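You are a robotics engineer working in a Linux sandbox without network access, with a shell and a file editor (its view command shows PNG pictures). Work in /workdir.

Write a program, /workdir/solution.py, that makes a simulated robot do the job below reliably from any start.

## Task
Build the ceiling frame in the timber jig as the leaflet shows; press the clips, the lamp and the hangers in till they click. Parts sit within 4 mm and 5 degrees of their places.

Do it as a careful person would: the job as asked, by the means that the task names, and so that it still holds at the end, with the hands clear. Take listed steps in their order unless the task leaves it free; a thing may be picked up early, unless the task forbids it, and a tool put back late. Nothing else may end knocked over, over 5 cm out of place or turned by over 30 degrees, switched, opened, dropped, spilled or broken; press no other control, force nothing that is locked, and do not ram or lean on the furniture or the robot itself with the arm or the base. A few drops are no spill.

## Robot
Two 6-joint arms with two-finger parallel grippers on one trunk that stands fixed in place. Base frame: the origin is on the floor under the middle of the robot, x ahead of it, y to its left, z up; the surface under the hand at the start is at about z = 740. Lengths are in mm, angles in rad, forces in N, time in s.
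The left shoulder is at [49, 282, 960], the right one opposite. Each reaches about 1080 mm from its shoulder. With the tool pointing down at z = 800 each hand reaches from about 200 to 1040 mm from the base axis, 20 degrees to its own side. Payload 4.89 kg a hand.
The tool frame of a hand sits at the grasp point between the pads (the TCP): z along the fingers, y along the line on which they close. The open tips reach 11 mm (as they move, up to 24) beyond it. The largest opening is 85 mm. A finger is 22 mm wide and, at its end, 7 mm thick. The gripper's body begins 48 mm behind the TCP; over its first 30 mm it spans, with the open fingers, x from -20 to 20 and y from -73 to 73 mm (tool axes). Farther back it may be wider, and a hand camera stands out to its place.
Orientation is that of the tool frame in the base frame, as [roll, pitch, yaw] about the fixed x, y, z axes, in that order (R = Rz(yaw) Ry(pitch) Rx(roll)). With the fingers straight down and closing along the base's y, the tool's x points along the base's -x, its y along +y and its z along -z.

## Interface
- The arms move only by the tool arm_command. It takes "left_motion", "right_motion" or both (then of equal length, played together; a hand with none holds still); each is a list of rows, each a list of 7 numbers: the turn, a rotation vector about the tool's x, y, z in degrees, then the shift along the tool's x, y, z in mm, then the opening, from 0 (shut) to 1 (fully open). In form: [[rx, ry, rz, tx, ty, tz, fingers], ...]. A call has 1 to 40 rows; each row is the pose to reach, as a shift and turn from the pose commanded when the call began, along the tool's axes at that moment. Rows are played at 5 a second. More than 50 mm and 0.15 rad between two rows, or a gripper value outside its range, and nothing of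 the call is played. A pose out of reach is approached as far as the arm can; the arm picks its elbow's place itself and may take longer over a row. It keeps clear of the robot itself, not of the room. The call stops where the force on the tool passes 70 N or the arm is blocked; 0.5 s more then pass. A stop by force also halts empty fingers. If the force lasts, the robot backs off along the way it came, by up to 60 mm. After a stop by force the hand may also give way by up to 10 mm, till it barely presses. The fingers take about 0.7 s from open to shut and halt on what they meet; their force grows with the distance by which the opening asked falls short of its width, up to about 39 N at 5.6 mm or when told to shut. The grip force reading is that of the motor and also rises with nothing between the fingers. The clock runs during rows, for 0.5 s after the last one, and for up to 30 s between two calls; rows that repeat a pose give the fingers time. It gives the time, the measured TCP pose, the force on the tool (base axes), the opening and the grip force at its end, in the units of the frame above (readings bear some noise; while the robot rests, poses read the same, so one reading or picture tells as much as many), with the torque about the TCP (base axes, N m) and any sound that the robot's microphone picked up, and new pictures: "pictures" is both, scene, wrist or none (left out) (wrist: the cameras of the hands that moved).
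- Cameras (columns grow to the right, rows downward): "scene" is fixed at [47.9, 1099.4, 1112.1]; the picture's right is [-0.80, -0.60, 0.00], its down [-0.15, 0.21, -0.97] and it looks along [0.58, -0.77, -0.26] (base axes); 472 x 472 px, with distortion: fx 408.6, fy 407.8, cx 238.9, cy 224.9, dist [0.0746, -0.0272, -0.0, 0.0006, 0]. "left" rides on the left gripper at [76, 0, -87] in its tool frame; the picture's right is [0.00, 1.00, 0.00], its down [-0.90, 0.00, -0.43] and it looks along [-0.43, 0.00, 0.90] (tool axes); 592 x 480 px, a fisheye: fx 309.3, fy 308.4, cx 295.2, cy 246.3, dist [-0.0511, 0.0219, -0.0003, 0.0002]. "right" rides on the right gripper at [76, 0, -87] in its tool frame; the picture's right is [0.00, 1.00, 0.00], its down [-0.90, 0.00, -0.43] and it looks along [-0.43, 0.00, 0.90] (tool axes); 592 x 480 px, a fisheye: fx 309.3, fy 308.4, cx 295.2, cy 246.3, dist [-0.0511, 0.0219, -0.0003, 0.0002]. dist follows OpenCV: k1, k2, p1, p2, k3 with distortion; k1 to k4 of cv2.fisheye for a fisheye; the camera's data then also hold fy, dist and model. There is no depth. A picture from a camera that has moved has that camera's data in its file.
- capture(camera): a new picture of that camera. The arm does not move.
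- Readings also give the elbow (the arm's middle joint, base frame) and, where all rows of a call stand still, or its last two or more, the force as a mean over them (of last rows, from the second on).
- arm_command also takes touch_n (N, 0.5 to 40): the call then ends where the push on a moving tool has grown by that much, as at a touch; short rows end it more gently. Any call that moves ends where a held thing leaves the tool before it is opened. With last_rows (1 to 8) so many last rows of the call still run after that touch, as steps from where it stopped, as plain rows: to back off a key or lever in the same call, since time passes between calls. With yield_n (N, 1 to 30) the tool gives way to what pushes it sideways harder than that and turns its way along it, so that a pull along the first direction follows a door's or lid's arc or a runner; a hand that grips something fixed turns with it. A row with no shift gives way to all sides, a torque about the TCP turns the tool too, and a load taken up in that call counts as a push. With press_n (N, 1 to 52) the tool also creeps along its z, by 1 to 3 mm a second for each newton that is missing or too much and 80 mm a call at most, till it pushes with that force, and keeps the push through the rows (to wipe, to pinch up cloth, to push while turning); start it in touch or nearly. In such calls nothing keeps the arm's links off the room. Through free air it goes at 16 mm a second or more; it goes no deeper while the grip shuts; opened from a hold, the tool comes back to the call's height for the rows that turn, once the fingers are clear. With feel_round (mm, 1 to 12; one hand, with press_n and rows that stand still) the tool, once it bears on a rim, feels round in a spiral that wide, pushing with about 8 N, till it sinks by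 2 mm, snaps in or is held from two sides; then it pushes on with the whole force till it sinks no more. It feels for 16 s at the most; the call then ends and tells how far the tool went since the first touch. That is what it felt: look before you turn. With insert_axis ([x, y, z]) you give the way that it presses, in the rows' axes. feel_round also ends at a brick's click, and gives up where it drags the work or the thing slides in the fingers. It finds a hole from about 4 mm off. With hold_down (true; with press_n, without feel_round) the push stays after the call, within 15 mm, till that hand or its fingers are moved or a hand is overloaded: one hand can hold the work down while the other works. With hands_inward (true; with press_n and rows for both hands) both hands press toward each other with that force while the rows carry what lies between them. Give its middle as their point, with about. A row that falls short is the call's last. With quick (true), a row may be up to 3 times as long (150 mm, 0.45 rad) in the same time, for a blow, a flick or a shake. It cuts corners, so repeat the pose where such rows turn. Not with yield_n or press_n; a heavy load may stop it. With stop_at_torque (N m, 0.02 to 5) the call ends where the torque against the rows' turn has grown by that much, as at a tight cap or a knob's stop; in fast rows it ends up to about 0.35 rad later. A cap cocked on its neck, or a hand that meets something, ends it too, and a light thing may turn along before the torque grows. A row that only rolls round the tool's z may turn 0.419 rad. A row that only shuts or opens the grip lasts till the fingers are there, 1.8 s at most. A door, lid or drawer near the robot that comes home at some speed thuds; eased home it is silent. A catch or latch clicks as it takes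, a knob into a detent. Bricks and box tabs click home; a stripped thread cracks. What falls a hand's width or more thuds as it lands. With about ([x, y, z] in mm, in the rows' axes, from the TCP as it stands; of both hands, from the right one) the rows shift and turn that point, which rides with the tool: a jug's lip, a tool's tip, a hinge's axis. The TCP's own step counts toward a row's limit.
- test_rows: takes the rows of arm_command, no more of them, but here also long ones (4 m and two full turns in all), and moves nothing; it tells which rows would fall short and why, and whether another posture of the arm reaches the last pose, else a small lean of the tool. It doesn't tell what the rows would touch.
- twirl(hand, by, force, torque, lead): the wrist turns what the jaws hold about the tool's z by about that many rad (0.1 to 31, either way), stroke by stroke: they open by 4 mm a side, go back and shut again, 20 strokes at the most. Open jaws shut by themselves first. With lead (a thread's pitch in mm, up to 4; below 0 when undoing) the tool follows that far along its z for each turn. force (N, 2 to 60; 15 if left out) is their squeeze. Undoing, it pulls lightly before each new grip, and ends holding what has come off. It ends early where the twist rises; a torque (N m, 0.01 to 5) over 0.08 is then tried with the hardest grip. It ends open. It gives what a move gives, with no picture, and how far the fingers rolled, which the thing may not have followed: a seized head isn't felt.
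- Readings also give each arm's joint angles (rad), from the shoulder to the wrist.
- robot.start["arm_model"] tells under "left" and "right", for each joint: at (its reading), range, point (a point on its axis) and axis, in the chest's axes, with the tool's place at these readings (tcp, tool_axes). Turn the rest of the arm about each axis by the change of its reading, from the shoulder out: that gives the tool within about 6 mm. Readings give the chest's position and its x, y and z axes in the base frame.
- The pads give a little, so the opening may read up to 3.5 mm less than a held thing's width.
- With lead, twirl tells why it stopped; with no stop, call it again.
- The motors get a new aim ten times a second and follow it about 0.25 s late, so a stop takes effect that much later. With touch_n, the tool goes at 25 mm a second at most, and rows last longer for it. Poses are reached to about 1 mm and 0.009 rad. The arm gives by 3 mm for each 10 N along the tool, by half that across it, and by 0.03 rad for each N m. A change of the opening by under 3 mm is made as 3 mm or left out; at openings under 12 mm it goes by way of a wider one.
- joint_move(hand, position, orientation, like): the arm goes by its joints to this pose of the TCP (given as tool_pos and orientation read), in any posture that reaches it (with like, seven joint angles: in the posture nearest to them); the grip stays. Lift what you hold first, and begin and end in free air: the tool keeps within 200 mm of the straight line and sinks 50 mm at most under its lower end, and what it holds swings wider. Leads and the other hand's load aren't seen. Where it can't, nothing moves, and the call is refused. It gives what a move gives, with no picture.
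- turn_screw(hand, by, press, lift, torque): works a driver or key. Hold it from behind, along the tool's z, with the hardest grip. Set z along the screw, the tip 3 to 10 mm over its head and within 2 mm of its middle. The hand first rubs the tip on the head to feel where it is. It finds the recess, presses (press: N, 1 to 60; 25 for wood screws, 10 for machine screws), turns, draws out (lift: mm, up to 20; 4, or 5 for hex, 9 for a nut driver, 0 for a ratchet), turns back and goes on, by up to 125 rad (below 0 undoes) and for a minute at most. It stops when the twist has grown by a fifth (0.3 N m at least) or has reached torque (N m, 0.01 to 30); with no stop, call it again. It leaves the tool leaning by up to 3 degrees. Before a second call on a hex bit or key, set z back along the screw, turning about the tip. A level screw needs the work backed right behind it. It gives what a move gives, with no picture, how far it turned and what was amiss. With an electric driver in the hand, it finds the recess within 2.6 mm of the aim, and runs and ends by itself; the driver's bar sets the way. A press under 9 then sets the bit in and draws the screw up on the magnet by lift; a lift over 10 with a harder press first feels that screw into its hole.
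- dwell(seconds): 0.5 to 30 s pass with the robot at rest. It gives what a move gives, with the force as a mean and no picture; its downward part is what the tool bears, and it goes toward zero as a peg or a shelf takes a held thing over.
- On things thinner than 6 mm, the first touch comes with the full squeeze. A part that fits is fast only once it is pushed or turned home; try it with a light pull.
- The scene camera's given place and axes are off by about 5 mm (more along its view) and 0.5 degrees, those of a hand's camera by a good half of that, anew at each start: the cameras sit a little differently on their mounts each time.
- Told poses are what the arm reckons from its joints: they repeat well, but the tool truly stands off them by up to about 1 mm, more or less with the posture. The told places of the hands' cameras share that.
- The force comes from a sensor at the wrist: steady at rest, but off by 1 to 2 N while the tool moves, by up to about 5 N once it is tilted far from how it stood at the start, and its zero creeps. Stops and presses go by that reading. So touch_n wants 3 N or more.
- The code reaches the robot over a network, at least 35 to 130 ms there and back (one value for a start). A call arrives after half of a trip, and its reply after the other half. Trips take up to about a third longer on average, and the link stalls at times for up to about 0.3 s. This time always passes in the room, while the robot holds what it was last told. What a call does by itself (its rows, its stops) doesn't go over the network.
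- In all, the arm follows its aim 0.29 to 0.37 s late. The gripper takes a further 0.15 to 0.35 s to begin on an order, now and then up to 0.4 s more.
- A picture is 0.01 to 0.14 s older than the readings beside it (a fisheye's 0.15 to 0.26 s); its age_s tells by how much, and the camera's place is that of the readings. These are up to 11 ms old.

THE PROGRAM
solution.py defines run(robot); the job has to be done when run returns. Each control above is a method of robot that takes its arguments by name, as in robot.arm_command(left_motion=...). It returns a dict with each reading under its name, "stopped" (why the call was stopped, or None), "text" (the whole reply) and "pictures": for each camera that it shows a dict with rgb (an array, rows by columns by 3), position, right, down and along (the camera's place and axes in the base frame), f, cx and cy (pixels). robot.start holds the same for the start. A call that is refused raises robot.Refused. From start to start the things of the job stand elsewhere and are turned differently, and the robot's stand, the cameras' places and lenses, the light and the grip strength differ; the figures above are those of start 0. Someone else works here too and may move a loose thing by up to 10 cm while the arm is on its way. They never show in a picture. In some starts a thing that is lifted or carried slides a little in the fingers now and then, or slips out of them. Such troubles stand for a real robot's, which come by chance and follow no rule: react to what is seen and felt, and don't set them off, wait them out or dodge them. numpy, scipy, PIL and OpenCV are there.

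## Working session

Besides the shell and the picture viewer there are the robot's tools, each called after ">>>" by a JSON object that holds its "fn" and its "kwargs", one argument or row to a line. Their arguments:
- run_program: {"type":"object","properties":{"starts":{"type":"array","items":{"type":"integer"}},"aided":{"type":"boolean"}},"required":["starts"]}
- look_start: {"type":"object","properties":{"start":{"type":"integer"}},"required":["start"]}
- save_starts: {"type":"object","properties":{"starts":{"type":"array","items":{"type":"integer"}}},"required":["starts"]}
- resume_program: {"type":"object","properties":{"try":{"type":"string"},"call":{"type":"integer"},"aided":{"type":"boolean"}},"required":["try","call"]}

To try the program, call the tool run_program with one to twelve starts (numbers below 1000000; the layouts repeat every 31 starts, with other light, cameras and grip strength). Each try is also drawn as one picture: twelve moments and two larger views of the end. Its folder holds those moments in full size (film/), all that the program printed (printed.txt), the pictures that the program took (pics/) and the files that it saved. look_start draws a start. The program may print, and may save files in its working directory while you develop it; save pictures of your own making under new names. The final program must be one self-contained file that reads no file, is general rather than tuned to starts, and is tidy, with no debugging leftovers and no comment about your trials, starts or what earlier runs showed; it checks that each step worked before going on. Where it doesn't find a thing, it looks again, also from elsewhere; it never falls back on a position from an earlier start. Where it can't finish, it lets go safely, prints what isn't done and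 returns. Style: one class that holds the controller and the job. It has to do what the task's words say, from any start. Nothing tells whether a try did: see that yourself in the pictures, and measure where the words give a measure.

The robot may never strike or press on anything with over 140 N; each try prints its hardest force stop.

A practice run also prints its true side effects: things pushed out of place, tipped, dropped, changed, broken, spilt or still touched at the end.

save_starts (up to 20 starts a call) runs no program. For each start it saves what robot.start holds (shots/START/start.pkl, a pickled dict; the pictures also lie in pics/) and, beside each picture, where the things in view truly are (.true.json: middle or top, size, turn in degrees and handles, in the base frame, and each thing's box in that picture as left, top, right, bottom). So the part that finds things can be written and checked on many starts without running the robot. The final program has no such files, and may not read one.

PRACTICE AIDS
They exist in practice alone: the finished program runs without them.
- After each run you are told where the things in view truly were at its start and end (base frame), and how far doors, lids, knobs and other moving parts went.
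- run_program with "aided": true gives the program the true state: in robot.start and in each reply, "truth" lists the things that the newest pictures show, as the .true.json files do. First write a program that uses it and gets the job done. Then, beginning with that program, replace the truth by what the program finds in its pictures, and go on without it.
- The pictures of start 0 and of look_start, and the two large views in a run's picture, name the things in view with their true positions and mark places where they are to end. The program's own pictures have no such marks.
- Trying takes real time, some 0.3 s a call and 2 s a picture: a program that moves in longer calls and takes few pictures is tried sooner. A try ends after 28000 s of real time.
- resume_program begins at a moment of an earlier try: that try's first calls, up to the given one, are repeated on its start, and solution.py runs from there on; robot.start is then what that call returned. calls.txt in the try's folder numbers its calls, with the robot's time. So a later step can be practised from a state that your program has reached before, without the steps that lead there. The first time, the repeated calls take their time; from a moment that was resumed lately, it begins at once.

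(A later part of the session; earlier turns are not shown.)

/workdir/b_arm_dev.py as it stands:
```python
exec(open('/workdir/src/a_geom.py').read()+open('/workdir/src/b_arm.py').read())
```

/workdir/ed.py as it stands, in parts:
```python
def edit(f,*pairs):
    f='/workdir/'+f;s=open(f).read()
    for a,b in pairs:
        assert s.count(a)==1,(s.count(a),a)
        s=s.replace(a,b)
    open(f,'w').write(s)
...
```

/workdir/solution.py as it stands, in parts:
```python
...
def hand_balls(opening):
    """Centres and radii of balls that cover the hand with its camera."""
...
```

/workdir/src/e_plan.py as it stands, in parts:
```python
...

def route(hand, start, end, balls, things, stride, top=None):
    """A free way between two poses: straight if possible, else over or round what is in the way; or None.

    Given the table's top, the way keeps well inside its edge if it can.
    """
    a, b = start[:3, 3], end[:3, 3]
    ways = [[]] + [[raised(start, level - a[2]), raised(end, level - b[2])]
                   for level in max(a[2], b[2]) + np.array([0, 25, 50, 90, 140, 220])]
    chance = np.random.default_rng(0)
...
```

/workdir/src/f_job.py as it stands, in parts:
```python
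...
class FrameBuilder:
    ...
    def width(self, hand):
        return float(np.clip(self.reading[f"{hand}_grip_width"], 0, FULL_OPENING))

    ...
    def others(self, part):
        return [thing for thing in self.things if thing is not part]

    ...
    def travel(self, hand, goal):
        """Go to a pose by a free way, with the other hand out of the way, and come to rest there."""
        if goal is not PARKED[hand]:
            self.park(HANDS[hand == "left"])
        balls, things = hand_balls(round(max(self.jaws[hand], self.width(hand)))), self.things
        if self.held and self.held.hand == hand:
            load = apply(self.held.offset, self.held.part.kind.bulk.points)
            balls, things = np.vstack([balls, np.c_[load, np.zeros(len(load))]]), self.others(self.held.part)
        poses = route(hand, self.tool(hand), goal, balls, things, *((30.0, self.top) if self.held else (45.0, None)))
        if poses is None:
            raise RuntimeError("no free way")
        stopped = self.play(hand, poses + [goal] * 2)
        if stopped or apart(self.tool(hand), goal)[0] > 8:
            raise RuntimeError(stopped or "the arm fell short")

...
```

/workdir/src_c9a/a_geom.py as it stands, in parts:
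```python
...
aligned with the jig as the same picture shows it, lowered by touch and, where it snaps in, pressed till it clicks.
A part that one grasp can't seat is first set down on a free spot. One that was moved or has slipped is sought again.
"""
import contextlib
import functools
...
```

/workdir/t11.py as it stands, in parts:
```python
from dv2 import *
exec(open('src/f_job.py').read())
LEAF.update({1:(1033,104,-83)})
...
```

```bash
cd /workdir && sed -n 330,660p src/d_vision.py; tail -n 2 o1 o2
```

```text
    if error is not None:
        view.told = inverse(error) @ view.told
        view.gripper[0].pose = inverse(error) @ view.tool


def sight_fingers(camera, views):
    """Correct a camera's place by the open fingers, which alone stay sharp in the mean of its pictures."""
    own = [view for view in views if view.camera is camera]
    view = Record(**vars(own[0]))
    view.tone = sum(other.tone for other in own) / len(own)
    view.shades = sum(other.shades // len(own) for other in own)
    view.told, view.gripper = inverse(view.tool) @ view.told, []
    for spread in ((6, 6, 9, 0, 0, 0), (2, 2, 3, 0, 0, 0)):
        tips = Record(kind=FINGERTIPS, pose=np.eye(4))
        fit([tips], [view], [], spread, eye(view))
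        camera.mount[:3] -= tips.pose[:3, 3] @ eye(view)[:3, :3]
    return view


def calibrate(things, views, finger_views):
    """Solve for how the cameras sit on their mounts together with the places of the things."""
    cameras = [view.camera for view in finger_views]
    tips = Record(kind=FINGERTIPS, pose=np.eye(4))
    for window in (4.0, 3.0, 2.0, 1.8):
        design, misses = [], []
        for k, thing in enumerate(things + [tips]):
            for seen in (sightings([tips], finger_views, []) if thing is tips
                         else sightings([thing], best_views(thing, views, 8), things)):
                offsets, good = matches(seen, window)
                rows = np.zeros((len(offsets), len(cameras) + len(things), 6))
                rows[:, [camera is seen.view.camera for camera in cameras].index(True)] = -slopes(seen, eye(seen.view))
                if thing is not tips:
                    rows[:, len(cameras) + k] = slopes(seen, shift(*centre(thing)))
                copies = 6 if thing is tips else 1
                design += [rows[good].reshape(-1, rows[0].size)] * copies
                misses += [offsets[good]] * copies
        prior = np.r_[np.tile([0.6] * 3 + [0.06] * 3, len(cameras)), np.tile([1, 1, 1e-5, 1e-5, 1e-5, 1], len(things))]
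        pull = np.r_[-np.concatenate([camera.mount for camera in cameras]), np.zeros(6 * len(things))]
        steps = robust_step(np.vstack(design), np.concatenate(misses), prior, pull).reshape(-1, 6)
        for camera, step in zip(cameras, steps):
            camera.mount = camera.mount + step
        for thing, step in zip(things, steps[len(cameras):]):
            move([thing], shift(*centre(thing)), step)


# ---------------------------------------------------------------- finding things on the table

def plan_view(views, low, high, known=()):
    """A function that gives the colours of a level plane over the table, blended from all views."""
    ground = np.stack(np.meshgrid(*[np.arange(a, b, CELL) for a, b in zip(low, high)], indexing="ij"), axis=2)
    sources = []
    for view in views:
        fresh = view.free > 0
        for thing in known:
            fresh &= footprint(view, thing.kind.body.pieces, thing.pose) == 0
        sources.append(np.dstack([view.shades[..., :-1] * fresh[..., None], view.free]))

    @functools.cache
    def layer(level):
        points = np.dstack([ground, np.full(ground.shape[:2], TABLE + 2 * CELL * level)])
        total = np.zeros(ground.shape[:2] + (len(SHADES),), np.float32)
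        for view, source in zip(views, sources):
            local = apply(inverse(eye(view)), points)
            nearness = (400 / np.linalg.norm(local, axis=2)) ** 6
            total += sample(source, project(view, local)) * np.float32(nearness)[..., None]
        total *= 255 / (total[..., -1:] + 1e-3)
        return np.ascontiguousarray(total.transpose(2, 0, 1), np.uint8)
    return Record(ground=ground, layer=layer)


def stencil(sort, rest):
    """Weighted probes (x, y, level, colour, weight) for the look of a thing from above and for the ground around it."""
    corners = apply(rest, sort.body.corners)
    pitch = max(3.0, sort.radius / 18)
    axes = [np.arange(-a, a + 0.1, pitch) for a in np.abs(corners[:, :2]).max(axis=0) + max(13, 2.5 * pitch)]
    spots = np.stack(np.meshgrid(*axes), axis=2).reshape(-1, 2)
    depth, face = cast(sort.body, apply(inverse(rest), np.c_[spots, np.full(len(spots), TABLE + 400)]),
                       np.tile(-rest[2, :3], (len(spots), 1)))
    colours = np.where(np.isinf(depth), "", sort.body.colours[face])
    levels = np.round(np.clip(400 - depth, 0, None) / (2 * CELL))
    probes = []
    usable = (levels < 16) & (colours != "unseen")
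    groups = [(colour, colours == colour, (1.0, -0.8)) for colour in COLOURS if colour in colours]
    for colour, patch, weights in groups + [("table", np.isfinite(depth), (-0.4, 0.4))]:
        gap = cKDTree(spots[patch]).query(spots)[0]
        for chosen, weight in zip((patch, (gap > 3) & (gap < max(13, 2.5 * pitch))), weights):
            index = np.random.default_rng(0).permutation(np.flatnonzero(chosen & usable))[:60]
            probes += [(*spots[i], levels[i], SHADES.index(colour), weight * patch.sum() ** 0.3 / len(index))
                       for i in index]
    probes = np.array(probes)
    return probes / np.r_[1, 1, 1, 1, probes[:, 4].clip(0).sum()]


def within(thing, points, margin):
    """Which points lie within the bounds of a thing."""
    local, corners = apply(inverse(thing.pose), points), thing.kind.body.corners
    return ((local > corners.min(axis=0) - margin) & (local < corners.max(axis=0) + margin)).all(axis=-1)


def candidates(sort, rest, plan, top, known, count):
    """The likeliest poses of a thing that lies this way, apart from the known things."""
    probes, margin = stencil(sort, rest), int(1.3 * sort.radius / CELL) + 8
    rows, columns = plan.ground.shape[:2]
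    planes = {(level, shade): np.pad(plan.layer(level)[int(shade)], margin)
              for level, shade in set(map(tuple, probes[:, 2:4]))}
    yaws = sort.yaws
    scores = np.zeros((len(yaws), rows, columns), np.float16)
    for k, yaw in enumerate(yaws):
        cells = np.round(probes[:, :2] @ turn("z", yaw)[:2, :2].T / CELL).astype(int) + margin
        score = np.zeros((rows, columns), np.float32)
        for (i, j), (level, shade, weight) in zip(cells, probes[:, 2:]):
            score += np.float32(weight / 255) * planes[level, shade][i:i + rows, j:j + columns]
        scores[k] = score
    best, poses = scores.max(axis=0) * (beyond(top, plan.ground) < 0), []
    ground = np.dstack([plan.ground, np.full(best.shape, TABLE + 10)])
    for thing in known:
        best[within(thing, ground, 0)] = 0
    for _ in range(count):
        i, j = np.unravel_index(best.argmax(), best.shape)
        first = scores[:, i, j].argmax()
        second = np.where(np.abs(np.sin(np.radians(yaws - yaws[first]))) > 0.7, scores[:, i, j], 0).argmax()
        here = [(float(scores[k, i, j]), shift(*plan.ground[i, j]) @ turn("z", yaws[k]) @ rest)
                for k in (first, second)]
        poses += [guess for guess in here if best[i, j] > 0.15 and guess[0] > 0.75 * best[i, j]]
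        best[np.linalg.norm(plan.ground - plan.ground[i, j], axis=2) < 45] = 0
        best[within(Record(kind=sort, pose=here[0][1]), ground, 0)] = 0
    return poses


def table_top(plan):
    """The outline of the table: the hull of the largest brown patch."""
    brown = ndimage.binary_opening(shares(plan.layer(0)[SHADES.index("table")]) > 0.6, iterations=3)
    labels = ndimage.label(ndimage.binary_dilation(brown, iterations=8))[0] * brown
    patch = plan.ground[labels == np.bincount(labels[brown]).argmax()]
    return ConvexHull(cv2.boxPoints(cv2.minAreaRect(np.float32(patch)))).equations


def beyond(top, points):
    """How far points lie outside the table's outline."""
    return (np.asarray(points)[..., :2] @ top[:, :2].T + top[:, 2]).max(axis=-1)


def overlaps(thing, other):
    """Whether much of a thing lies within the bounds of another."""
    return within(other, apply(thing.pose, thing.kind.body.points), 3).mean() > 0.3


def centre_leaflet(leaflet, views):
    """Slide the leaflet along its length to where paper fills the foot of its face; its print misleads a fit."""
    along, height = np.meshgrid(np.arange(-520, 521, CELL), np.arange(CELL, 100, CELL))
    points = apply(leaflet.pose, np.dstack([along, 0.464 * height - 96, height]))
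    paper = total = 0
    for view in views:
        local = apply(inverse(eye(view)), points)
        pixels = project(view, local)
        weights = sample(view.free, pixels) * (400 / np.linalg.norm(local, axis=2)) ** 2
        paper += (weights * sample(view.shades, pixels)[..., SHADES.index("paper")]).sum(axis=0)
        total += weights.sum(axis=0)
    length = np.ptp(LEAFLET.body.corners[:, 0])
    filled = ndimage.uniform_filter1d(paper / (total + 1e-3), round(length / CELL), mode="constant")
    leaflet.pose = leaflet.pose @ shift(along[0, filled.argmax()])


def find(sort, count, rests, plan, top, views, known, least=0.5):
    """Up to so many things of a sort that lie on the table, are not known yet and meet the least share of edges."""
    guesses = [guess for rest in rests for guess in candidates(sort, rest, plan, top, known, count + 1)]
    fitted, least = [], 0.35 if sort is LEAFLET else least
    for likeness, pose in sorted(guesses, key=lambda guess: -guess[0])[:2 * (count + len(rests))]:
        thing = loose_thing(sort, pose)
        if not any(overlaps(thing, other) for other in known):
            for _ in range(2 if sort is LEAFLET else 0):
                centre_leaflet(thing, views)
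                fit([thing], best_views(thing, views, 4), known, level_spread(sort, 14))
            starts = [(x, 0, 0, 0, 0, 0) for x in range(-sort.doubt, sort.doubt + 1, 22)]
            seen = max(fits_from(thing, starts, best_views(thing, views, 4), known, level_spread(sort, 12)), key=merit)
            thing.pose, thing.score = seen.pose, merit(seen) ** 0.7 * likeness ** 0.3
            if seen.edges > least and thing.score > 0.76 * least and beyond(top, centre(thing)) < 0:
                fitted.append(thing)
    found = []
    for thing in sorted(fitted, key=lambda thing: -thing.score):
        if not any(overlaps(thing, other) for other in known + found):
            found.append(thing)
    return found[:count]


# ---------------------------------------------------------------- finding a part that lies askew or on top of others

GRAIN = 4  # pixels between sight lines


def sight_lines(view):
    """The directions of a grid of pixels, in the base frame."""
    pixels = np.dstack(np.indices(view.free.shape)[::-1])[::GRAIN, ::GRAIN]
    offsets, angles = (pixels - view.centre) / view.focal, np.linspace(0, 1.5, 60)
    radii = angles * np.polyval(np.r_[view.dist[::-1], 1], angles ** 2)
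    angle = np.interp(np.linalg.norm(offsets, axis=2), radii, angles)
    return np.dstack([unit(offsets) * np.sin(angle)[..., None], np.cos(angle)]) @ eye(view)[:3, :3].T


def surprises(view, known, top):
    """Sight lines, how far they run among the known things, and what speaks for something new of each colour."""
    origin, rays = eye(view)[:3, 3], sight_lines(view)
    depth = (origin[2] - TABLE) / np.maximum(-rays[..., 2], 0.01)
    due = np.where(beyond(top, origin + rays * depth[..., None]) < -8, "table", "unseen").astype(object)
    for thing in known:
        near = np.linalg.norm(np.cross(rays, centre(thing) - origin), axis=2) < thing.kind.radius
        reach, face = cast(thing.kind.body, apply(inverse(thing.pose), origin), rays[near] @ thing.pose[:3, :3])
        colours = "unseen" if thing.kind is LEAFLET else thing.kind.body.colours[face]
        due[near] = np.where(reach < depth[near], colours, due[near])
        depth[near] = np.minimum(reach, depth[near])
    shades, free = shares(view.shades[::GRAIN, ::GRAIN]), shares(view.free[::GRAIN, ::GRAIN, None])
    shades[..., -1] = shades[..., [SHADES.index("steel"), SHADES.index("black")]].max(axis=2)
    nearby = ndimage.maximum_filter(due[..., None] == np.array(SHADES), (3, 3, 1))
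    nearby[..., [SHADES.index("table"), SHADES.index("wood")]] = True
    explained = np.maximum((shades * nearby).max(axis=2), 0.8 * nearby[..., -1])[..., None]
    gain = (shades * (1 - explained) - (1 - shades) * (0.3 + 0.7 * explained)) * free
    return Record(view=view, origin=origin, rays=rays, depth=depth, gain=np.float32(gain))


def hot_spots(sort, clues, spot, reach, count):
    """Points within reach of a spot on which all views agree that something new of the sort's colours is there."""
    grid = np.stack(np.mgrid[-reach:reach + 1:8, -reach:reach + 1:8, 4:125:8], axis=3) + (*spot[:2], TABLE)
    own = [SHADES.index(colour) for colour in set(sort.body.colours)]
    heat = 1.0
    for clue in clues:
        pixels = project(clue.view, apply(inverse(eye(clue.view)), grid)).reshape(len(grid), -1, 2)
        hidden = 1 - sample(clue.view.free, pixels)
        heat = heat * (sample(clue.gain[..., own].max(axis=2).clip(0), pixels / GRAIN) + 0.3 * hidden + 0.02)
    heat, spots = ndimage.gaussian_filter(heat.reshape(grid.shape[:3]), min(sort.radius, 60) / 24), []
    for _ in range(count):
        spots.append(grid.reshape(-1, 3)[heat.argmax()])
        heat[np.linalg.norm(grid - spots[-1], axis=3) < 60] = 0
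    return spots


def relief(known, spot):
    """A function that tells by how much points sink into the known things near a spot, or float above them."""
    low = spot[:2] - 360
    origins = np.stack(np.mgrid[0:720:2, 0:720:2, 400:401], axis=3).reshape(-1, 3) + (*low, TABLE)
    heights = np.full(len(origins), TABLE)
    for thing in known:
        local, corners = apply(inverse(thing.pose), origins), apply(thing.pose, thing.kind.body.corners)
        near = ((origins > corners.min(axis=0)) & (origins < corners.max(axis=0)))[:, :2].all(axis=1)
        depth = cast(thing.kind.body, local[near], -thing.pose[2:3, :3])[0]
        heights[near] = np.maximum(heights[near], TABLE + 400 - depth)
    heights = heights.reshape(360, 360)
    lowest, highest = ndimage.minimum_filter(heights, 3), ndimage.maximum_filter(heights, 3)

    def gap(points):
        i, j = np.clip((points[:, :2] - low) / 2 + 0.5, 0, 359).astype(int).T
        return min((points[:, 2] - lowest[i, j]).min(), 0) + max((points[:, 2] - highest[i, j]).min(), 0)
    return gap


def colour_score(sort, pose, lines, gap):
    """How much of what is new on these sight lines a part explains at a pose, less a fine if nothing bears it there."""
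    origins, rays = apply(inverse(pose), lines.origins), lines.rays @ pose[:3, :3]
    near = np.flatnonzero(np.isfinite(cast(sort.bulk, origins, rays)[0]))
    reach, face = cast(sort.body, origins[near], rays[near])
    gain = lines.gain[near, (sort.body.colours[face, None] == np.array(SHADES)).argmax(axis=1)]
    mirroring = (sort.body.colours[face] == "steel") & (sort.body.planes[face, :3] @ pose[2, :3] < 0.4)
    fine = max(abs(gap(apply(pose, sort.body.points))) - 3, 0) / 40
    return np.where(mirroring & (gain < 0), 0.25 * gain, gain) @ (reach < lines.depth[near] + 2) - fine * len(near)


def colour_poses(part, clues, spot, gap):
    """The poses about a spot that explain the colours best, from random guesses that climb uphill."""
    sort, chance = part.kind, np.random.default_rng(0)
    rows = np.vstack([np.dstack([np.broadcast_to(clue.origin, clue.rays.shape), clue.rays, clue.depth, clue.gain])
                      [np.linalg.norm(np.cross(clue.rays, spot - clue.origin), axis=2) < 1.5 * sort.radius]
                      for clue in clues])
    chosen = rows[chance.permutation(len(rows))[:int(30 * sort.radius)]]
    lines = Record(origins=chosen[:, :3], rays=chosen[:, 3:6], depth=chosen[:, 6],
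                   gain=chosen[:, 7:] * len(rows) / max(len(chosen), 1))
    wide = np.r_[np.ptp(sort.body.corners, axis=0) / 9, 12, [min(700 / sort.radius, 12)] * 2]

    def near(pose, scale):
        return pose @ shift(*sort.middle) @ nudge(chance.normal(size=6) * wide * scale) @ shift(*-sort.middle)

    def score(pose):
        return colour_score(sort, pose, lines, gap)
    tumbled = [nudge((0, 0, 0, *vector)) for vector in Rotation.random(1000, 0).as_rotvec(degrees=True)]
    level = [turn("z", yaw) @ rest for rest in sort.rests[:1] * 6 + [part.pose] * 4 for yaw in range(0, 360, 4)]
    results = []
    for turns in (tumbled, level):
        guesses = [near(shift(*spot - apply(pose, sort.middle)) @ pose, 0.7) for pose in turns]
        guesses = [shift(z=-gap(apply(pose, sort.body.points))) @ pose for pose in guesses]
        for pose in sorted(guesses, key=score)[-12:]:
            for scale in (1, 1, 0.7, 0.7, 0.5, 0.5, 0.3, 0.3, 0.2, 0.15):
                pose = max([pose] + [near(pose, scale) for _ in range(14)], key=score)
            results.append(Record(pose=pose, worth=score(pose), score=score))
    return results


def polished(sort, seen, views, known, rank):
    """The best of a fit and of further fits from poses about it."""
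    for starts in np.random.default_rng(0).normal(size=(2, 5, 6)) * (4, 3, 3, 7, *[min(300 / sort.radius, 6)] * 2):
        trials = fits_from(Record(kind=sort, pose=seen.pose), starts, views, known, (5, 4, 4, 6, 4, 4))
        seen = max([seen] + trials, key=rank)
    return seen


def find_at_seats(sort, seats, views, known):
    """The agreement and pose of each part that has fallen into one of these seats, or nearly so."""
    rough = [fits_from(Record(kind=sort, pose=seat), [np.zeros(6)], views, known, (4, 4, 4, 6, 6, 6))[0]
             for seat in seats]
    results = [polished(sort, seen, views, known, merit) for seen in rough if merit(seen) > 0.4]
    return [seen for seen in results if seen.edges > 0.6]


def find_askew(part, views, known, top):
    """The agreement and pose of a part that may lie in any way near its last place, or None."""
    sort = part.kind
    clues, gap = [surprises(view, known, top) for view in views], relief(known, centre(part))
    guesses = [guess for spot in hot_spots(sort, clues, centre(part), 200, 2)
               for guess in colour_poses(part, clues, spot, gap)]
    best = max(guesses, key=lambda guess: guess.worth)
    if best.worth < 15:
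        return None

    def rank(seen):
        return (seen.edges - 0.3) * np.sqrt(seen.count * seen.colours * max(best.score(seen.pose), 0))
    results = []
    for guess in guesses:
        if guess.score is best.score and guess.worth > 0.6 * best.worth:
            results += fits_from(Record(kind=sort, pose=guess.pose), [np.zeros(6)], views, known, (7, 6, 6, 9, 6, 6))
    return max((polished(sort, seen, views, known, rank) for seen in sorted(results, key=rank)[-3:]), key=rank)
==> o1 <==
26 44s edge x 518 . . . . cr:69/69/148 n11 h111 . . cr:73/73/288 n19 h141 . . ce:252/200/218 n36 h212 ceR:232/132/132 n35 h266 .
28 170s edge x 559 . . . . . . cr:89/89/300 n23 h111 . . . . . . . .

==> o2 <==
27 90s edge x 542 . . . . . . . . . . . . ceR:224/76/78 n33 h126 ce:78/78/243 n30 h177
29 47s edge x 565 . . . . . cr:34/34/157 n21 h111 . . . . . . . .
```

```bash
cd /workdir && export OMP_NUM_THREADS=1 OPENBLAS_NUM_THREADS=1 && python - <<'EOF'
from ed import *
edit('src/f_job.py',
('''        balls, things = hand_balls(round(max(self.jaws[hand], self.width(hand)))), self.things
''','''        balls, things, top = hand_balls(round(max(self.jaws[hand], self.width(hand)))), self.things, None
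'''),
('''            balls, things = np.vstack([balls, np.c_[load, np.zeros(len(load))]]), self.others(self.held.part)
''','''            balls = np.vstack([balls, np.c_[load, np.zeros(len(load))]])
            things, top = self.others(self.held.part), self.top
'''),
('''*((30.0, self.top) if self.held else (45.0, None)))
''','''30.0 if self.held else 45.0, top)
'''))
edit('src/e_plan.py',("def route(hand, start, end, balls, things, stride, top=None):","def route(hand, start, end, balls, things, stride, top):"))
edit('src/a_geom.py',
('''A part that one grasp can't seat is first set down on a free spot. One that was moved or has slipped is sought again.
''','''A part that one grasp can't seat is first set down on a free spot. One that was moved or has slipped is sought again
and, if need be, turned over or drawn to where a hand can take it.
'''))
EOF
pkill -f t90.py; python mk.py && awk 'length>120' solution.py && python -c "import solution" && grep -n "note\|DROP\|pickle\|open(" solution.py; wc solution.py
```

```text
 1770 11257 92319 solution.py
```

>>> {"fn": "run_program", "kwargs": {
  "starts": [200,201,202,203,204,205]
}}

```text
start 200: the program ran to its end; ended at 740 s after 297 calls; force stops 0; side effects: none; picture: runs/027_start200/film.png
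truly, at the start (base frame, mm): long channel middle [758.0, 418.0, 753.0], turned 1.0 degrees; blue-ended channel middle [763.0, 701.0, 753.0], turned 104.0 degrees; long channel middle [762.0, 510.0, 753.0], turned 4.0 degrees; blue-ended channel middle [707.0, -16.0, 753.0], turned 0.0 degrees; lamp bracket middle [732.0, -233.0, 753.0], turned 7.0 degrees; cross clip middle [655.0, -107.0, 760.0], turned 7.0 degrees; cross clip middle [720.0, -383.0, 760.0], turned -55.0 degrees; ceiling hanger middle [999.0, 495.0, 756.0], turned -126.0 degrees; cross clip middle [762.0, -117.0, 760.0], turned -26.0 degrees; cross clip middle [1065.0, -209.0, 760.0], turned -172.0 degrees; ceiling hanger middle [983.0, -106.0, 756.0], turned 82.0 degrees; spot lamp middle [839.0, -232.0, 767.0], turned 88.0 degrees
truly, at the end (base frame, mm): long channel middle [856.0, 200.0, 765.0], turned -90.0 degrees; blue-ended channel middle [786.0, 275.0, 792.0], turned 0.0 degrees; long channel middle [716.0, 200.0, 765.0], turned 90.0 degrees; blue-ended channel middle [785.0, 125.0, 792.0], turned 0.0 degrees; lamp bracket middle [786.0, 201.0, 783.0], turned 90.0 degrees; cross clip middle [716.0, 275.0, 788.0], turned 90.0 degrees; cross clip middle [715.0, 125.0, 788.0], turned -90.0 degrees; ceiling hanger middle [785.0, 125.0, 852.0], turned -180.0 degrees; cross clip middle [856.0, 275.0, 788.0], turned 90.0 degrees; cross clip middle [856.0, 125.0, 788.0], turned -90.0 degrees; ceiling hanger middle [786.0, 275.0, 852.0], turned -180.0 degrees; spot lamp middle [786.0, 201.0, 795.0], turned -135.0 degrees

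start 201: the program ran to its end; ended at 649 s after 282 calls; force stops 0; side effects: none; picture: runs/027_start201/film.png
truly, at the start (base frame, mm): long channel middle [821.0, 370.0, 753.0], turned 0.0 degrees; blue-ended channel middle [814.0, 619.0, 753.0], turned -165.0 degrees; long channel middle [784.0, 460.0, 753.0], turned -1.0 degrees; blue-ended channel middle [768.0, -61.0, 753.0], turned -2.0 degrees; lamp bracket middle [905.0, -177.0, 753.0], turned -92.0 degrees; cross clip middle [763.0, -159.0, 760.0], turned -159.0 degrees; cross clip middle [706.0, -321.0, 760.0], turned -16.0 degrees; ceiling hanger middle [1004.0, 374.0, 756.0], turned 75.0 degrees; cross clip middle [928.0, -278.0, 760.0], turned -92.0 degrees; cross clip middle [843.0, -278.0, 760.0], turned -73.0 degrees; ceiling hanger middle [1011.0, -56.0, 756.0], turned 78.0 degrees; spot lamp middle [928.0, -390.0, 767.0], turned -24.0 degrees
truly, at the end (base frame, mm): long channel middle [905.0, 150.0, 765.0], turned -90.0 degrees; blue-ended channel middle [836.0, 225.0, 792.0], turned -180.0 degrees; long channel middle [765.0, 150.0, 765.0], turned 90.0 degrees; blue-ended channel middle [836.0, 75.0, 792.0], turned 0.0 degrees; lamp bracket middle [836.0, 152.0, 783.0], turned -90.0 degrees; cross clip middle [765.0, 75.0, 788.0], turned -90.0 degrees; cross clip middle [905.0, 75.0, 788.0], turned 90.0 degrees; ceiling hanger middle [836.0, 75.0, 852.0], turned 180.0 degrees; cross clip middle [905.0, 225.0, 788.0], turned -90.0 degrees; cross clip middle [765.0, 225.0, 788.0], turned -90.0 degrees; ceiling hanger middle [836.0, 225.0, 852.0], turned 180.0 degrees; spot lamp middle [836.0, 152.0, 795.0], turned -135.0 degrees

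start 202: the program ran to its end; ended at 645 s after 268 calls; force stops 0; side effects: none; picture: runs/027_start202/film.png
truly, at the start (base frame, mm): long channel middle [766.0, 378.0, 753.0], turned -1.0 degrees; blue-ended channel middle [827.0, 673.0, 753.0], turned -165.0 degrees; long channel middle [759.0, 495.0, 753.0], turned 10.0 degrees; blue-ended channel middle [753.0, -63.0, 753.0], turned -3.0 degrees; lamp bracket middle [906.0, -211.0, 753.0], turned -119.0 degrees; cross clip middle [637.0, -208.0, 760.0], turned 66.0 degrees; cross clip middle [753.0, -355.0, 760.0], turned -123.0 degrees; ceiling hanger middle [1104.0, 485.0, 756.0], turned -177.0 degrees; cross clip middle [747.0, -218.0, 760.0], turned -95.0 degrees; cross clip middle [652.0, -342.0, 760.0], turned -23.0 degrees; ceiling hanger middle [1038.0, -179.0, 756.0], turned 82.0 degrees; spot lamp middle [937.0, -349.0, 767.0], turned 50.0 degrees
truly, at the end (base frame, mm): long channel middle [856.0, 149.0, 765.0], turned -90.0 degrees; blue-ended channel middle [785.0, 225.0, 792.0], turned 180.0 degrees; long channel middle [715.0, 149.0, 765.0], turned 90.0 degrees; blue-ended channel middle [785.0, 74.0, 792.0], turned 0.0 degrees; lamp bracket middle [786.0, 150.0, 783.0], turned -90.0 degrees; cross clip middle [715.0, 224.0, 788.0], turned 90.0 degrees; cross clip middle [855.0, 74.0, 788.0], turned -90.0 degrees; ceiling hanger middle [785.0, 74.0, 852.0], turned -180.0 degrees; cross clip middle [716.0, 74.0, 788.0], turned -90.0 degrees; cross clip middle [856.0, 224.0, 788.0], turned 90.0 degrees; ceiling hanger middle [785.0, 225.0, 852.0], turned -180.0 degrees; spot lamp middle [786.0, 150.0, 795.0], turned -134.0 degrees

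start 203: the program ran to its end; ended at 687 s after 295 calls; force stops 0; side effects: none; picture: runs/027_start203/film.png
truly, at the start (base frame, mm): long channel middle [629.0, 373.0, 753.0], turned 1.0 degrees; blue-ended channel middle [686.0, 651.0, 753.0], turned -45.0 degrees; long channel middle [682.0, 474.0, 753.0], turned -2.0 degrees; blue-ended channel middle [647.0, -85.0, 753.0], turned -4.0 degrees; lamp bracket middle [847.0, -161.0, 753.0], turned 96.0 degrees; cross clip middle [520.0, 76.0, 761.0], turned -98.0 degrees; cross clip middle [528.0, -207.0, 760.0], turned -174.0 degrees; ceiling hanger middle [948.0, 620.0, 756.0], turned 69.0 degrees; cross clip middle [620.0, -344.0, 760.0], turned 91.0 degrees; cross clip middle [773.0, -296.0, 760.0], turned 81.0 degrees; ceiling hanger middle [648.0, -225.0, 756.0], turned 87.0 degrees; spot lamp middle [711.0, -411.0, 767.0], turned -73.0 degrees; leaflet middle [969.0, 175.0, 873.0], turned -97.0 degrees
truly, at the end (base frame, mm): long channel middle [615.0, 150.0, 765.0], turned 90.0 degrees; blue-ended channel middle [685.0, 75.0, 792.0], turned -180.0 degrees; long channel middle [755.0, 150.0, 765.0], turned 90.0 degrees; blue-ended channel middle [685.0, 225.0, 792.0], turned 0.0 degrees; lamp bracket middle [685.0, 150.0, 783.0], turned 90.0 degrees; cross clip middle [755.0, 225.0, 788.0], turned -90.0 degrees; cross clip middle [754.0, 75.0, 788.0], turned -90.0 degrees; ceiling hanger middle [685.0, 225.0, 852.0], turned 180.0 degrees; cross clip middle [616.0, 225.0, 788.0], turned 90.0 degrees; cross clip middle [615.0, 75.0, 788.0], turned 90.0 degrees; ceiling hanger middle [685.0, 75.0, 852.0], turned 180.0 degrees; spot lamp middle [685.0, 150.0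, 795.0], turned -156.0 degrees
blue-ended channel: the part is not where it was; looking again
blue-ended channel: the part slipped out of the fingers; looking again
blue-ended channel: the part slipped out of the fingers; looking again

start 204: the program ran to its end; ended at 617 s after 265 calls; force stops 0; side effects: none; picture: runs/027_start204/film.png
truly, at the start (base frame, mm): long channel middle [768.0, 224.0, 753.0], turned 3.0 degrees; blue-ended channel middle [718.0, 484.0, 753.0], turned 15.0 degrees; long channel middle [761.0, 319.0, 753.0], turned 0.0 degrees; blue-ended channel middle [712.0, -209.0, 753.0], turned -3.0 degrees; lamp bracket middle [827.0, -322.0, 753.0], turned -105.0 degrees; cross clip middle [710.0, -523.0, 760.0], turned -12.0 degrees; cross clip middle [613.0, -463.0, 760.0], turned 106.0 degrees; ceiling hanger middle [1003.0, 308.0, 756.0], turned -119.0 degrees; cross clip middle [634.0, -365.0, 760.0], turned 10.0 degrees; cross clip middle [851.0, -508.0, 760.0], turned 110.0 degrees; ceiling hanger middle [1024.0, -310.0, 756.0], turned -61.0 degrees; spot lamp middle [943.0, -494.0, 767.0], turned 74.0 degrees
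truly, at the end (base frame, mm): long channel middle [715.0, 0.0, 765.0], turned -90.0 degrees; blue-ended channel middle [785.0, 75.0, 792.0], turned 0.0 degrees; long channel middle [854.0, 1.0, 765.0], turned -90.0 degrees; blue-ended channel middle [784.0, -74.0, 792.0], turned 0.0 degrees; lamp bracket middle [785.0, 0.0, 783.0], turned -90.0 degrees; cross clip middle [854.0, 76.0, 788.0], turned 90.0 degrees; cross clip middle [854.0, -74.0, 788.0], turned 90.0 degrees; ceiling hanger middle [784.0, -74.0, 852.0], turned -180.0 degrees; cross clip middle [715.0, -75.0, 788.0], turned 90.0 degrees; cross clip middle [715.0, 75.0, 788.0], turned 90.0 degrees; ceiling hanger middle [785.0, 75.0, 852.0], turned 180.0 degrees; spot lamp middle [785.0, 0.0, 795.0], turned -166.0 degrees
blue-ended channel: the part is not where it was; looking again

start 205: the program ran to its end; ended at 851 s after 356 calls; force stops 0; side effects: none; picture: runs/027_start205/film.png
truly, at the start (base frame, mm): long channel middle [782.0, 266.0, 753.0], turned -5.0 degrees; blue-ended channel middle [718.0, 572.0, 753.0], turned 27.0 degrees; long channel middle [774.0, 384.0, 753.0], turned 11.0 degrees; blue-ended channel middle [793.0, -179.0, 753.0], turned 179.0 degrees; lamp bracket middle [909.0, -289.0, 753.0], turned 99.0 degrees; cross clip middle [626.0, -263.0, 760.0], turned 1.0 degrees; cross clip middle [683.0, -374.0, 760.0], turned -77.0 degrees; ceiling hanger middle [990.0, 300.0, 756.0], turned -67.0 degrees; cross clip middle [613.0, -145.0, 760.0], turned 94.0 degrees; cross clip middle [862.0, -423.0, 760.0], turned 59.0 degrees; ceiling hanger middle [981.0, 32.0, 756.0], turned 79.0 degrees; spot lamp middle [1037.0, -362.0, 767.0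], turned -174.0 degrees
truly, at the end (base frame, mm): long channel middle [855.0, 50.0, 765.0], turned -90.0 degrees; blue-ended channel middle [786.0, 125.0, 792.0], turned 0.0 degrees; long channel middle [716.0, 50.0, 765.0], turned -90.0 degrees; blue-ended channel middle [786.0, -25.0, 792.0], turned 180.0 degrees; lamp bracket middle [787.0, 50.0, 783.0], turned -90.0 degrees; cross clip middle [855.0, 125.0, 788.0], turned 90.0 degrees; cross clip middle [716.0, -25.0, 788.0], turned -90.0 degrees; ceiling hanger middle [786.0, -25.0, 852.0], turned 180.0 degrees; cross clip middle [716.0, 125.0, 788.0], turned 90.0 degrees; cross clip middle [855.0, -25.0, 788.0], turned 90.0 degrees; ceiling hanger middle [786.0, 125.0, 852.0], turned -180.0 degrees; spot lamp middle [787.0, 50.0, 795.0], turned -157.0 degrees
blue-ended channel: the part slipped out of the fingers; looking again
cross clip: the part is not where it was; looking again
cross clip: the part slipped out of the fingers; looking again
ceiling hanger: the part slipped out of the fingers; looking again
```

View /workdir/runs/027_start205/film.png

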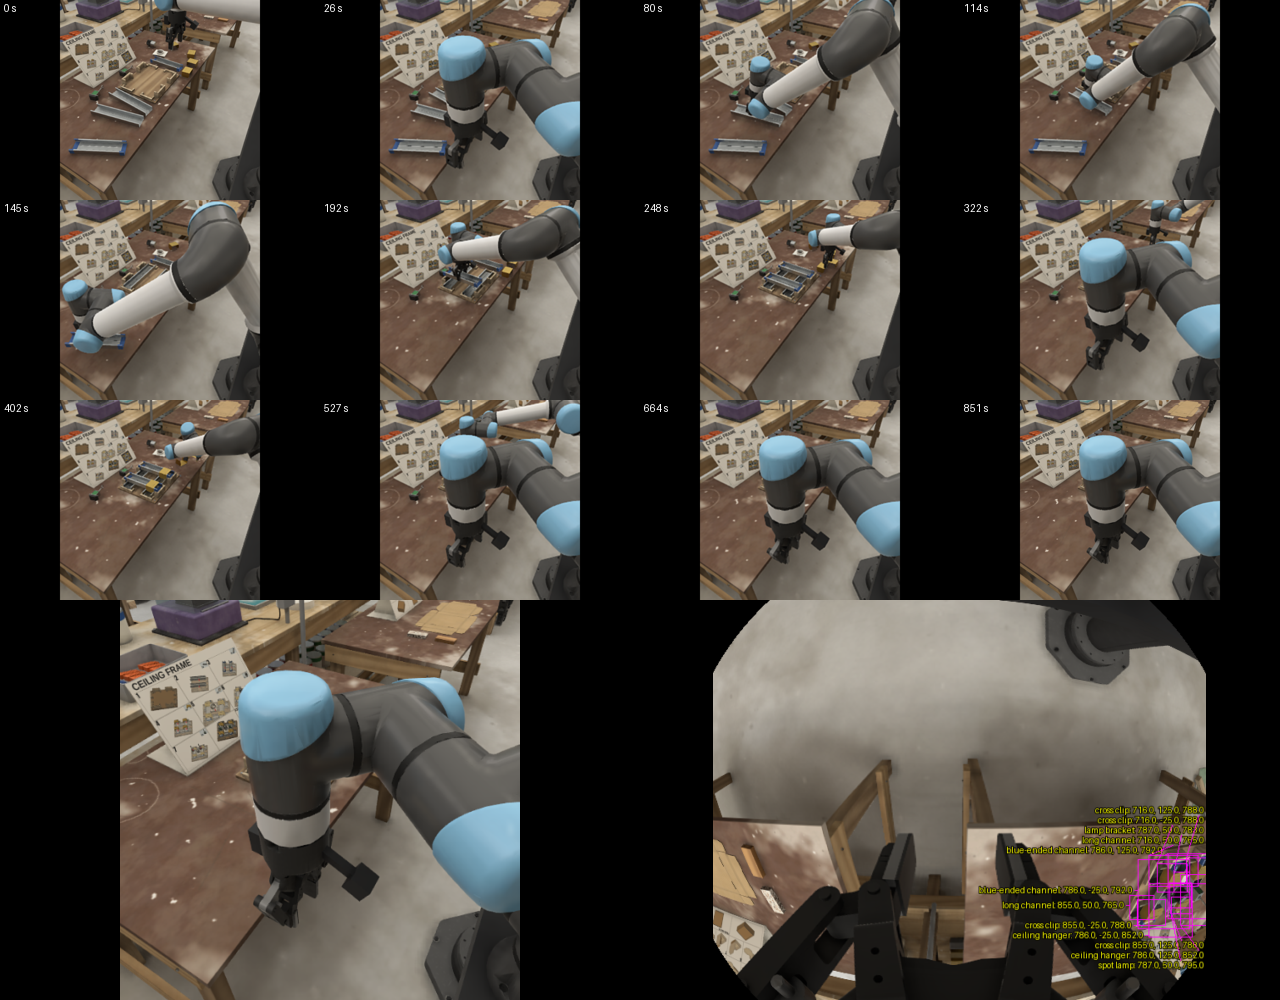

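>>> {"fn": "run_program", "kwargs": {
  "starts": [206,207,208,209,210,211]
}}

```text
start 206: the program ran to its end; ended at 603 s after 268 calls; force stops 0; side effects: none; picture: runs/028_start206/film.png
truly, at the start (base frame, mm): long channel middle [768.0, 366.0, 753.0], turned -3.0 degrees; blue-ended channel middle [736.0, 636.0, 753.0], turned 117.0 degrees; long channel middle [832.0, 458.0, 753.0], turned -179.0 degrees; blue-ended channel middle [738.0, -72.0, 753.0], turned -1.0 degrees; lamp bracket middle [751.0, -368.0, 753.0], turned -169.0 degrees; cross clip middle [710.0, -176.0, 760.0], turned -76.0 degrees; cross clip middle [619.0, -260.0, 760.0], turned -89.0 degrees; ceiling hanger middle [1023.0, 575.0, 756.0], turned 122.0 degrees; cross clip middle [819.0, -183.0, 760.0], turned -6.0 degrees; cross clip middle [938.0, -230.0, 760.0], turned 28.0 degrees; ceiling hanger middle [924.0, -23.0, 756.0], turned 142.0 degrees; spot lamp middle [735.0, -269.0, 767.0], turned 179.0 degrees
truly, at the end (base frame, mm): long channel middle [855.0, 150.0, 765.0], turned -90.0 degrees; blue-ended channel middle [784.0, 224.0, 792.0], turned -180.0 degrees; long channel middle [715.0, 149.0, 765.0], turned -90.0 degrees; blue-ended channel middle [784.0, 74.0, 792.0], turned -180.0 degrees; lamp bracket middle [785.0, 150.0, 783.0], turned 90.0 degrees; cross clip middle [715.0, 74.0, 788.0], turned -90.0 degrees; cross clip middle [715.0, 224.0, 788.0], turned 90.0 degrees; ceiling hanger middle [784.0, 74.0, 852.0], turned 180.0 degrees; cross clip middle [855.0, 75.0, 788.0], turned -90.0 degrees; cross clip middle [855.0, 225.0, 788.0], turned 90.0 degrees; ceiling hanger middle [784.0, 224.0, 852.0], turned 180.0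 degrees; spot lamp middle [785.0, 150.0, 795.0], turned -135.0 degrees

start 207: the program ran to its end; ended at 623 s after 271 calls; force stops 0; side effects: none; picture: runs/028_start207/film.png
truly, at the start (base frame, mm): long channel middle [756.0, 266.0, 753.0], turned -7.0 degrees; blue-ended channel middle [696.0, 553.0, 753.0], turned 162.0 degrees; long channel middle [767.0, 373.0, 753.0], turned -6.0 degrees; blue-ended channel middle [660.0, -179.0, 753.0], turned 1.0 degrees; lamp bracket middle [1007.0, -331.0, 753.0], turned -161.0 degrees; cross clip middle [596.0, -276.0, 760.0], turned -97.0 degrees; cross clip middle [606.0, -365.0, 760.0], turned -88.0 degrees; ceiling hanger middle [903.0, 499.0, 756.0], turned -33.0 degrees; cross clip middle [706.0, -315.0, 760.0], turned -86.0 degrees; cross clip middle [684.0, -455.0, 760.0], turned -160.0 degrees; ceiling hanger middle [1022.0, -165.0, 756.0], turned -44.0 degrees; spot lamp middle [806.0, -282.0, 767.0], turned 54.0 degrees
truly, at the end (base frame, mm): long channel middle [806.0, 50.0, 765.0], turned -90.0 degrees; blue-ended channel middle [736.0, 124.0, 792.0], turned -180.0 degrees; long channel middle [665.0, 49.0, 765.0], turned -90.0 degrees; blue-ended channel middle [735.0, -25.0, 792.0], turned 0.0 degrees; lamp bracket middle [736.0, 50.0, 783.0], turned -90.0 degrees; cross clip middle [806.0, -25.0, 788.0], turned -90.0 degrees; cross clip middle [806.0, 125.0, 788.0], turned 90.0 degrees; ceiling hanger middle [735.0, -25.0, 852.0], turned -180.0 degrees; cross clip middle [665.0, -26.0, 788.0], turned -90.0 degrees; cross clip middle [666.0, 124.0, 788.0], turned -90.0 degrees; ceiling hanger middle [736.0, 124.0, 852.0], turned 180.0 degrees; spot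 lamp middle [736.0, 50.0, 795.0], turned 162.0 degrees
spot lamp: the part is not where it was; looking again

start 208: the program ran to its end; ended at 684 s after 292 calls; force stops 0; side effects: none; picture: runs/028_start208/film.png
truly, at the start (base frame, mm): long channel middle [824.0, 225.0, 753.0], turned 4.0 degrees; blue-ended channel middle [862.0, 531.0, 753.0], turned 0.0 degrees; long channel middle [770.0, 314.0, 753.0], turned 1.0 degrees; blue-ended channel middle [743.0, -210.0, 753.0], turned 1.0 degrees; lamp bracket middle [908.0, -321.0, 753.0], turned -25.0 degrees; cross clip middle [655.0, -488.0, 760.0], turned 53.0 degrees; cross clip middle [834.0, -426.0, 760.0], turned -1.0 degrees; ceiling hanger middle [1055.0, 343.0, 756.0], turned -6.0 degrees; cross clip middle [640.0, -324.0, 760.0], turned 32.0 degrees; cross clip middle [968.0, -474.0, 760.0], turned 27.0 degrees; ceiling hanger middle [1070.0, -249.0, 756.0], turned 179.0 degrees; spot lamp middle [748.0, -328.0, 767.0], turned 25.0 degrees
truly, at the end (base frame, mm): long channel middle [854.0, 0.0, 765.0], turned -90.0 degrees; blue-ended channel middle [784.0, 75.0, 792.0], turned 0.0 degrees; long channel middle [715.0, 0.0, 765.0], turned -90.0 degrees; blue-ended channel middle [785.0, -75.0, 792.0], turned 0.0 degrees; lamp bracket middle [786.0, 0.0, 783.0], turned -89.0 degrees; cross clip middle [715.0, -75.0, 788.0], turned 90.0 degrees; cross clip middle [715.0, 75.0, 788.0], turned -90.0 degrees; ceiling hanger middle [785.0, -75.0, 852.0], turned -180.0 degrees; cross clip middle [854.0, -75.0, 788.0], turned 90.0 degrees; cross clip middle [855.0, 75.0, 788.0], turned 90.0 degrees; ceiling hanger middle [784.0, 75.0, 852.0], turned -180.0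 degrees; spot lamp middle [786.0, 0.0, 795.0], turned 133.0 degrees
spot lamp: the part is not where it was; looking again
spot lamp: the part slipped out of the fingers; looking again

start 209: the program ran to its end; ended at 718 s after 310 calls; force stops 0; side effects: none; picture: runs/028_start209/film.png
truly, at the start (base frame, mm): long channel middle [809.0, 364.0, 753.0], turned -1.0 degrees; blue-ended channel middle [745.0, 648.0, 753.0], turned -107.0 degrees; long channel middle [747.0, 464.0, 753.0], turned -180.0 degrees; blue-ended channel middle [825.0, -394.0, 753.0], turned -159.0 degrees; lamp bracket middle [937.0, -229.0, 753.0], turned -86.0 degrees; cross clip middle [692.0, -231.0, 760.0], turned -68.0 degrees; cross clip middle [643.0, -380.0, 760.0], turned 31.0 degrees; ceiling hanger middle [901.0, 676.0, 756.0], turned 137.0 degrees; cross clip middle [680.0, -73.0, 760.0], turned -83.0 degrees; cross clip middle [767.0, -116.0, 760.0], turned -104.0 degrees; ceiling hanger middle [880.0, -38.0, 756.0], turned -170.0 degrees; spot lamp middle [886.0, -131.0, 767.0], turned -77.0 degrees
truly, at the end (base frame, mm): long channel middle [716.0, 150.0, 765.0], turned 90.0 degrees; blue-ended channel middle [786.0, 225.0, 792.0], turned 180.0 degrees; long channel middle [856.0, 150.0, 765.0], turned 90.0 degrees; blue-ended channel middle [786.0, 75.0, 792.0], turned 180.0 degrees; lamp bracket middle [787.0, 150.0, 783.0], turned -90.0 degrees; cross clip middle [856.0, 225.0, 788.0], turned -90.0 degrees; cross clip middle [856.0, 75.0, 788.0], turned 90.0 degrees; ceiling hanger middle [786.0, 75.0, 852.0], turned -180.0 degrees; cross clip middle [716.0, 75.0, 788.0], turned -90.0 degrees; cross clip middle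 [716.0, 225.0, 788.0], turned -90.0 degrees; ceiling hanger middle [786.0, 225.0, 852.0], turned -180.0 degrees; spot lamp middle [787.0, 150.0, 795.0], turned -164.0 degrees
cross clip: the part slipped out of the fingers; looking again
cross clip: the part slipped out of the fingers; looking again
ceiling hanger: the part slipped out of the fingers; looking again

start 210: the program ran to its end; ended at 650 s after 274 calls; force stops 0; side effects: none; picture: runs/028_start210/film.png
truly, at the start (base frame, mm): long channel middle [758.0, 359.0, 753.0], turned -2.0 degrees; blue-ended channel middle [742.0, 655.0, 753.0], turned -124.0 degrees; long channel middle [983.0, 588.0, 753.0], turned -68.0 degrees; blue-ended channel middle [703.0, -48.0, 753.0], turned -6.0 degrees; lamp bracket middle [840.0, -215.0, 753.0], turned -89.0 degrees; cross clip middle [667.0, -325.0, 760.0], turned 114.0 degrees; cross clip middle [645.0, -193.0, 760.0], turned 33.0 degrees; ceiling hanger middle [852.0, 474.0, 756.0], turned 77.0 degrees; cross clip middle [738.0, -179.0, 760.0], turned -86.0 degrees; cross clip middle [849.0, -329.0, 760.0], turned 95.0 degrees; ceiling hanger middle [1020.0, -139.0, 756.0], turned -177.0 degrees; spot lamp middle [896.0, -45.0, 767.0], turned 42.0 degrees
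truly, at the end (base frame, mm): long channel middle [716.0, 150.0, 765.0], turned 90.0 degrees; blue-ended channel middle [785.0, 225.0, 792.0], turned -180.0 degrees; long channel middle [855.0, 150.0, 765.0], turned -90.0 degrees; blue-ended channel middle [786.0, 75.0, 792.0], turned 0.0 degrees; lamp bracket middle [787.0, 152.0, 783.0], turned -90.0 degrees; cross clip middle [855.0, 225.0, 788.0], turned -90.0 degrees; cross clip middle [716.0, 225.0, 788.0], turned 90.0 degrees; ceiling hanger middle [786.0, 75.0, 852.0], turned -180.0 degrees; cross clip middle [716.0, 75.0, 788.0], turned -90.0 degrees; cross clip middle [855.0, 75.0, 788.0], turned 90.0 degrees; ceiling hanger middle [785.0, 225.0, 852.0], turned -180.0 degrees; spot lamp middle [787.0, 152.0, 795.0], turned -135.0 degrees
long channel: the fingers met something; looking again
long channel: the part slipped out of the fingers; looking again

start 211: the program ran to its end; ended at 564 s after 258 calls; force stops 0; side effects: none; picture: runs/028_start211/film.png
truly, at the start (base frame, mm): long channel middle [807.0, 355.0, 753.0], turned 15.0 degrees; blue-ended channel middle [850.0, 495.0, 753.0], turned -15.0 degrees; long channel middle [842.0, 624.0, 753.0], turned 3.0 degrees; blue-ended channel middle [780.0, -113.0, 753.0], turned -7.0 degrees; lamp bracket middle [1031.0, -313.0, 753.0], turned -117.0 degrees; cross clip middle [684.0, -253.0, 760.0], turned -175.0 degrees; cross clip middle [750.0, -419.0, 760.0], turned -157.0 degrees; ceiling hanger middle [974.0, 314.0, 756.0], turned -92.0 degrees; cross clip middle [814.0, -224.0, 760.0], turned 33.0 degrees; cross clip middle [806.0, -311.0, 760.0], turned -178.0 degrees; ceiling hanger middle [881.0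, -395.0, 756.0], turned -73.0 degrees; spot lamp middle [976.0, -438.0, 767.0], turned -146.0 degrees
truly, at the end (base frame, mm): long channel middle [905.0, 100.0, 765.0], turned -90.0 degrees; blue-ended channel middle [835.0, 174.0, 792.0], turned 0.0 degrees; long channel middle [765.0, 100.0, 765.0], turned -90.0 degrees; blue-ended channel middle [834.0, 25.0, 792.0], turned 0.0 degrees; lamp bracket middle [835.0, 100.0, 783.0], turned -90.0 degrees; cross clip middle [765.0, 175.0, 788.0], turned -90.0 degrees; cross clip middle [905.0, 25.0, 788.0], turned -90.0 degrees; ceiling hanger middle [835.0, 174.0, 852.0], turned 180.0 degrees; cross clip middle [765.0, 25.0, 788.0], turned 90.0 degrees; cross clip middle [905.0, 175.0, 788.0], turned -90.0 degrees; ceiling hanger middle [834.0, 25.0, 852.0], turned 180.0 degrees; spot lamp middle [835.0, 100.0, 795.0], turned -173.0 degrees
```

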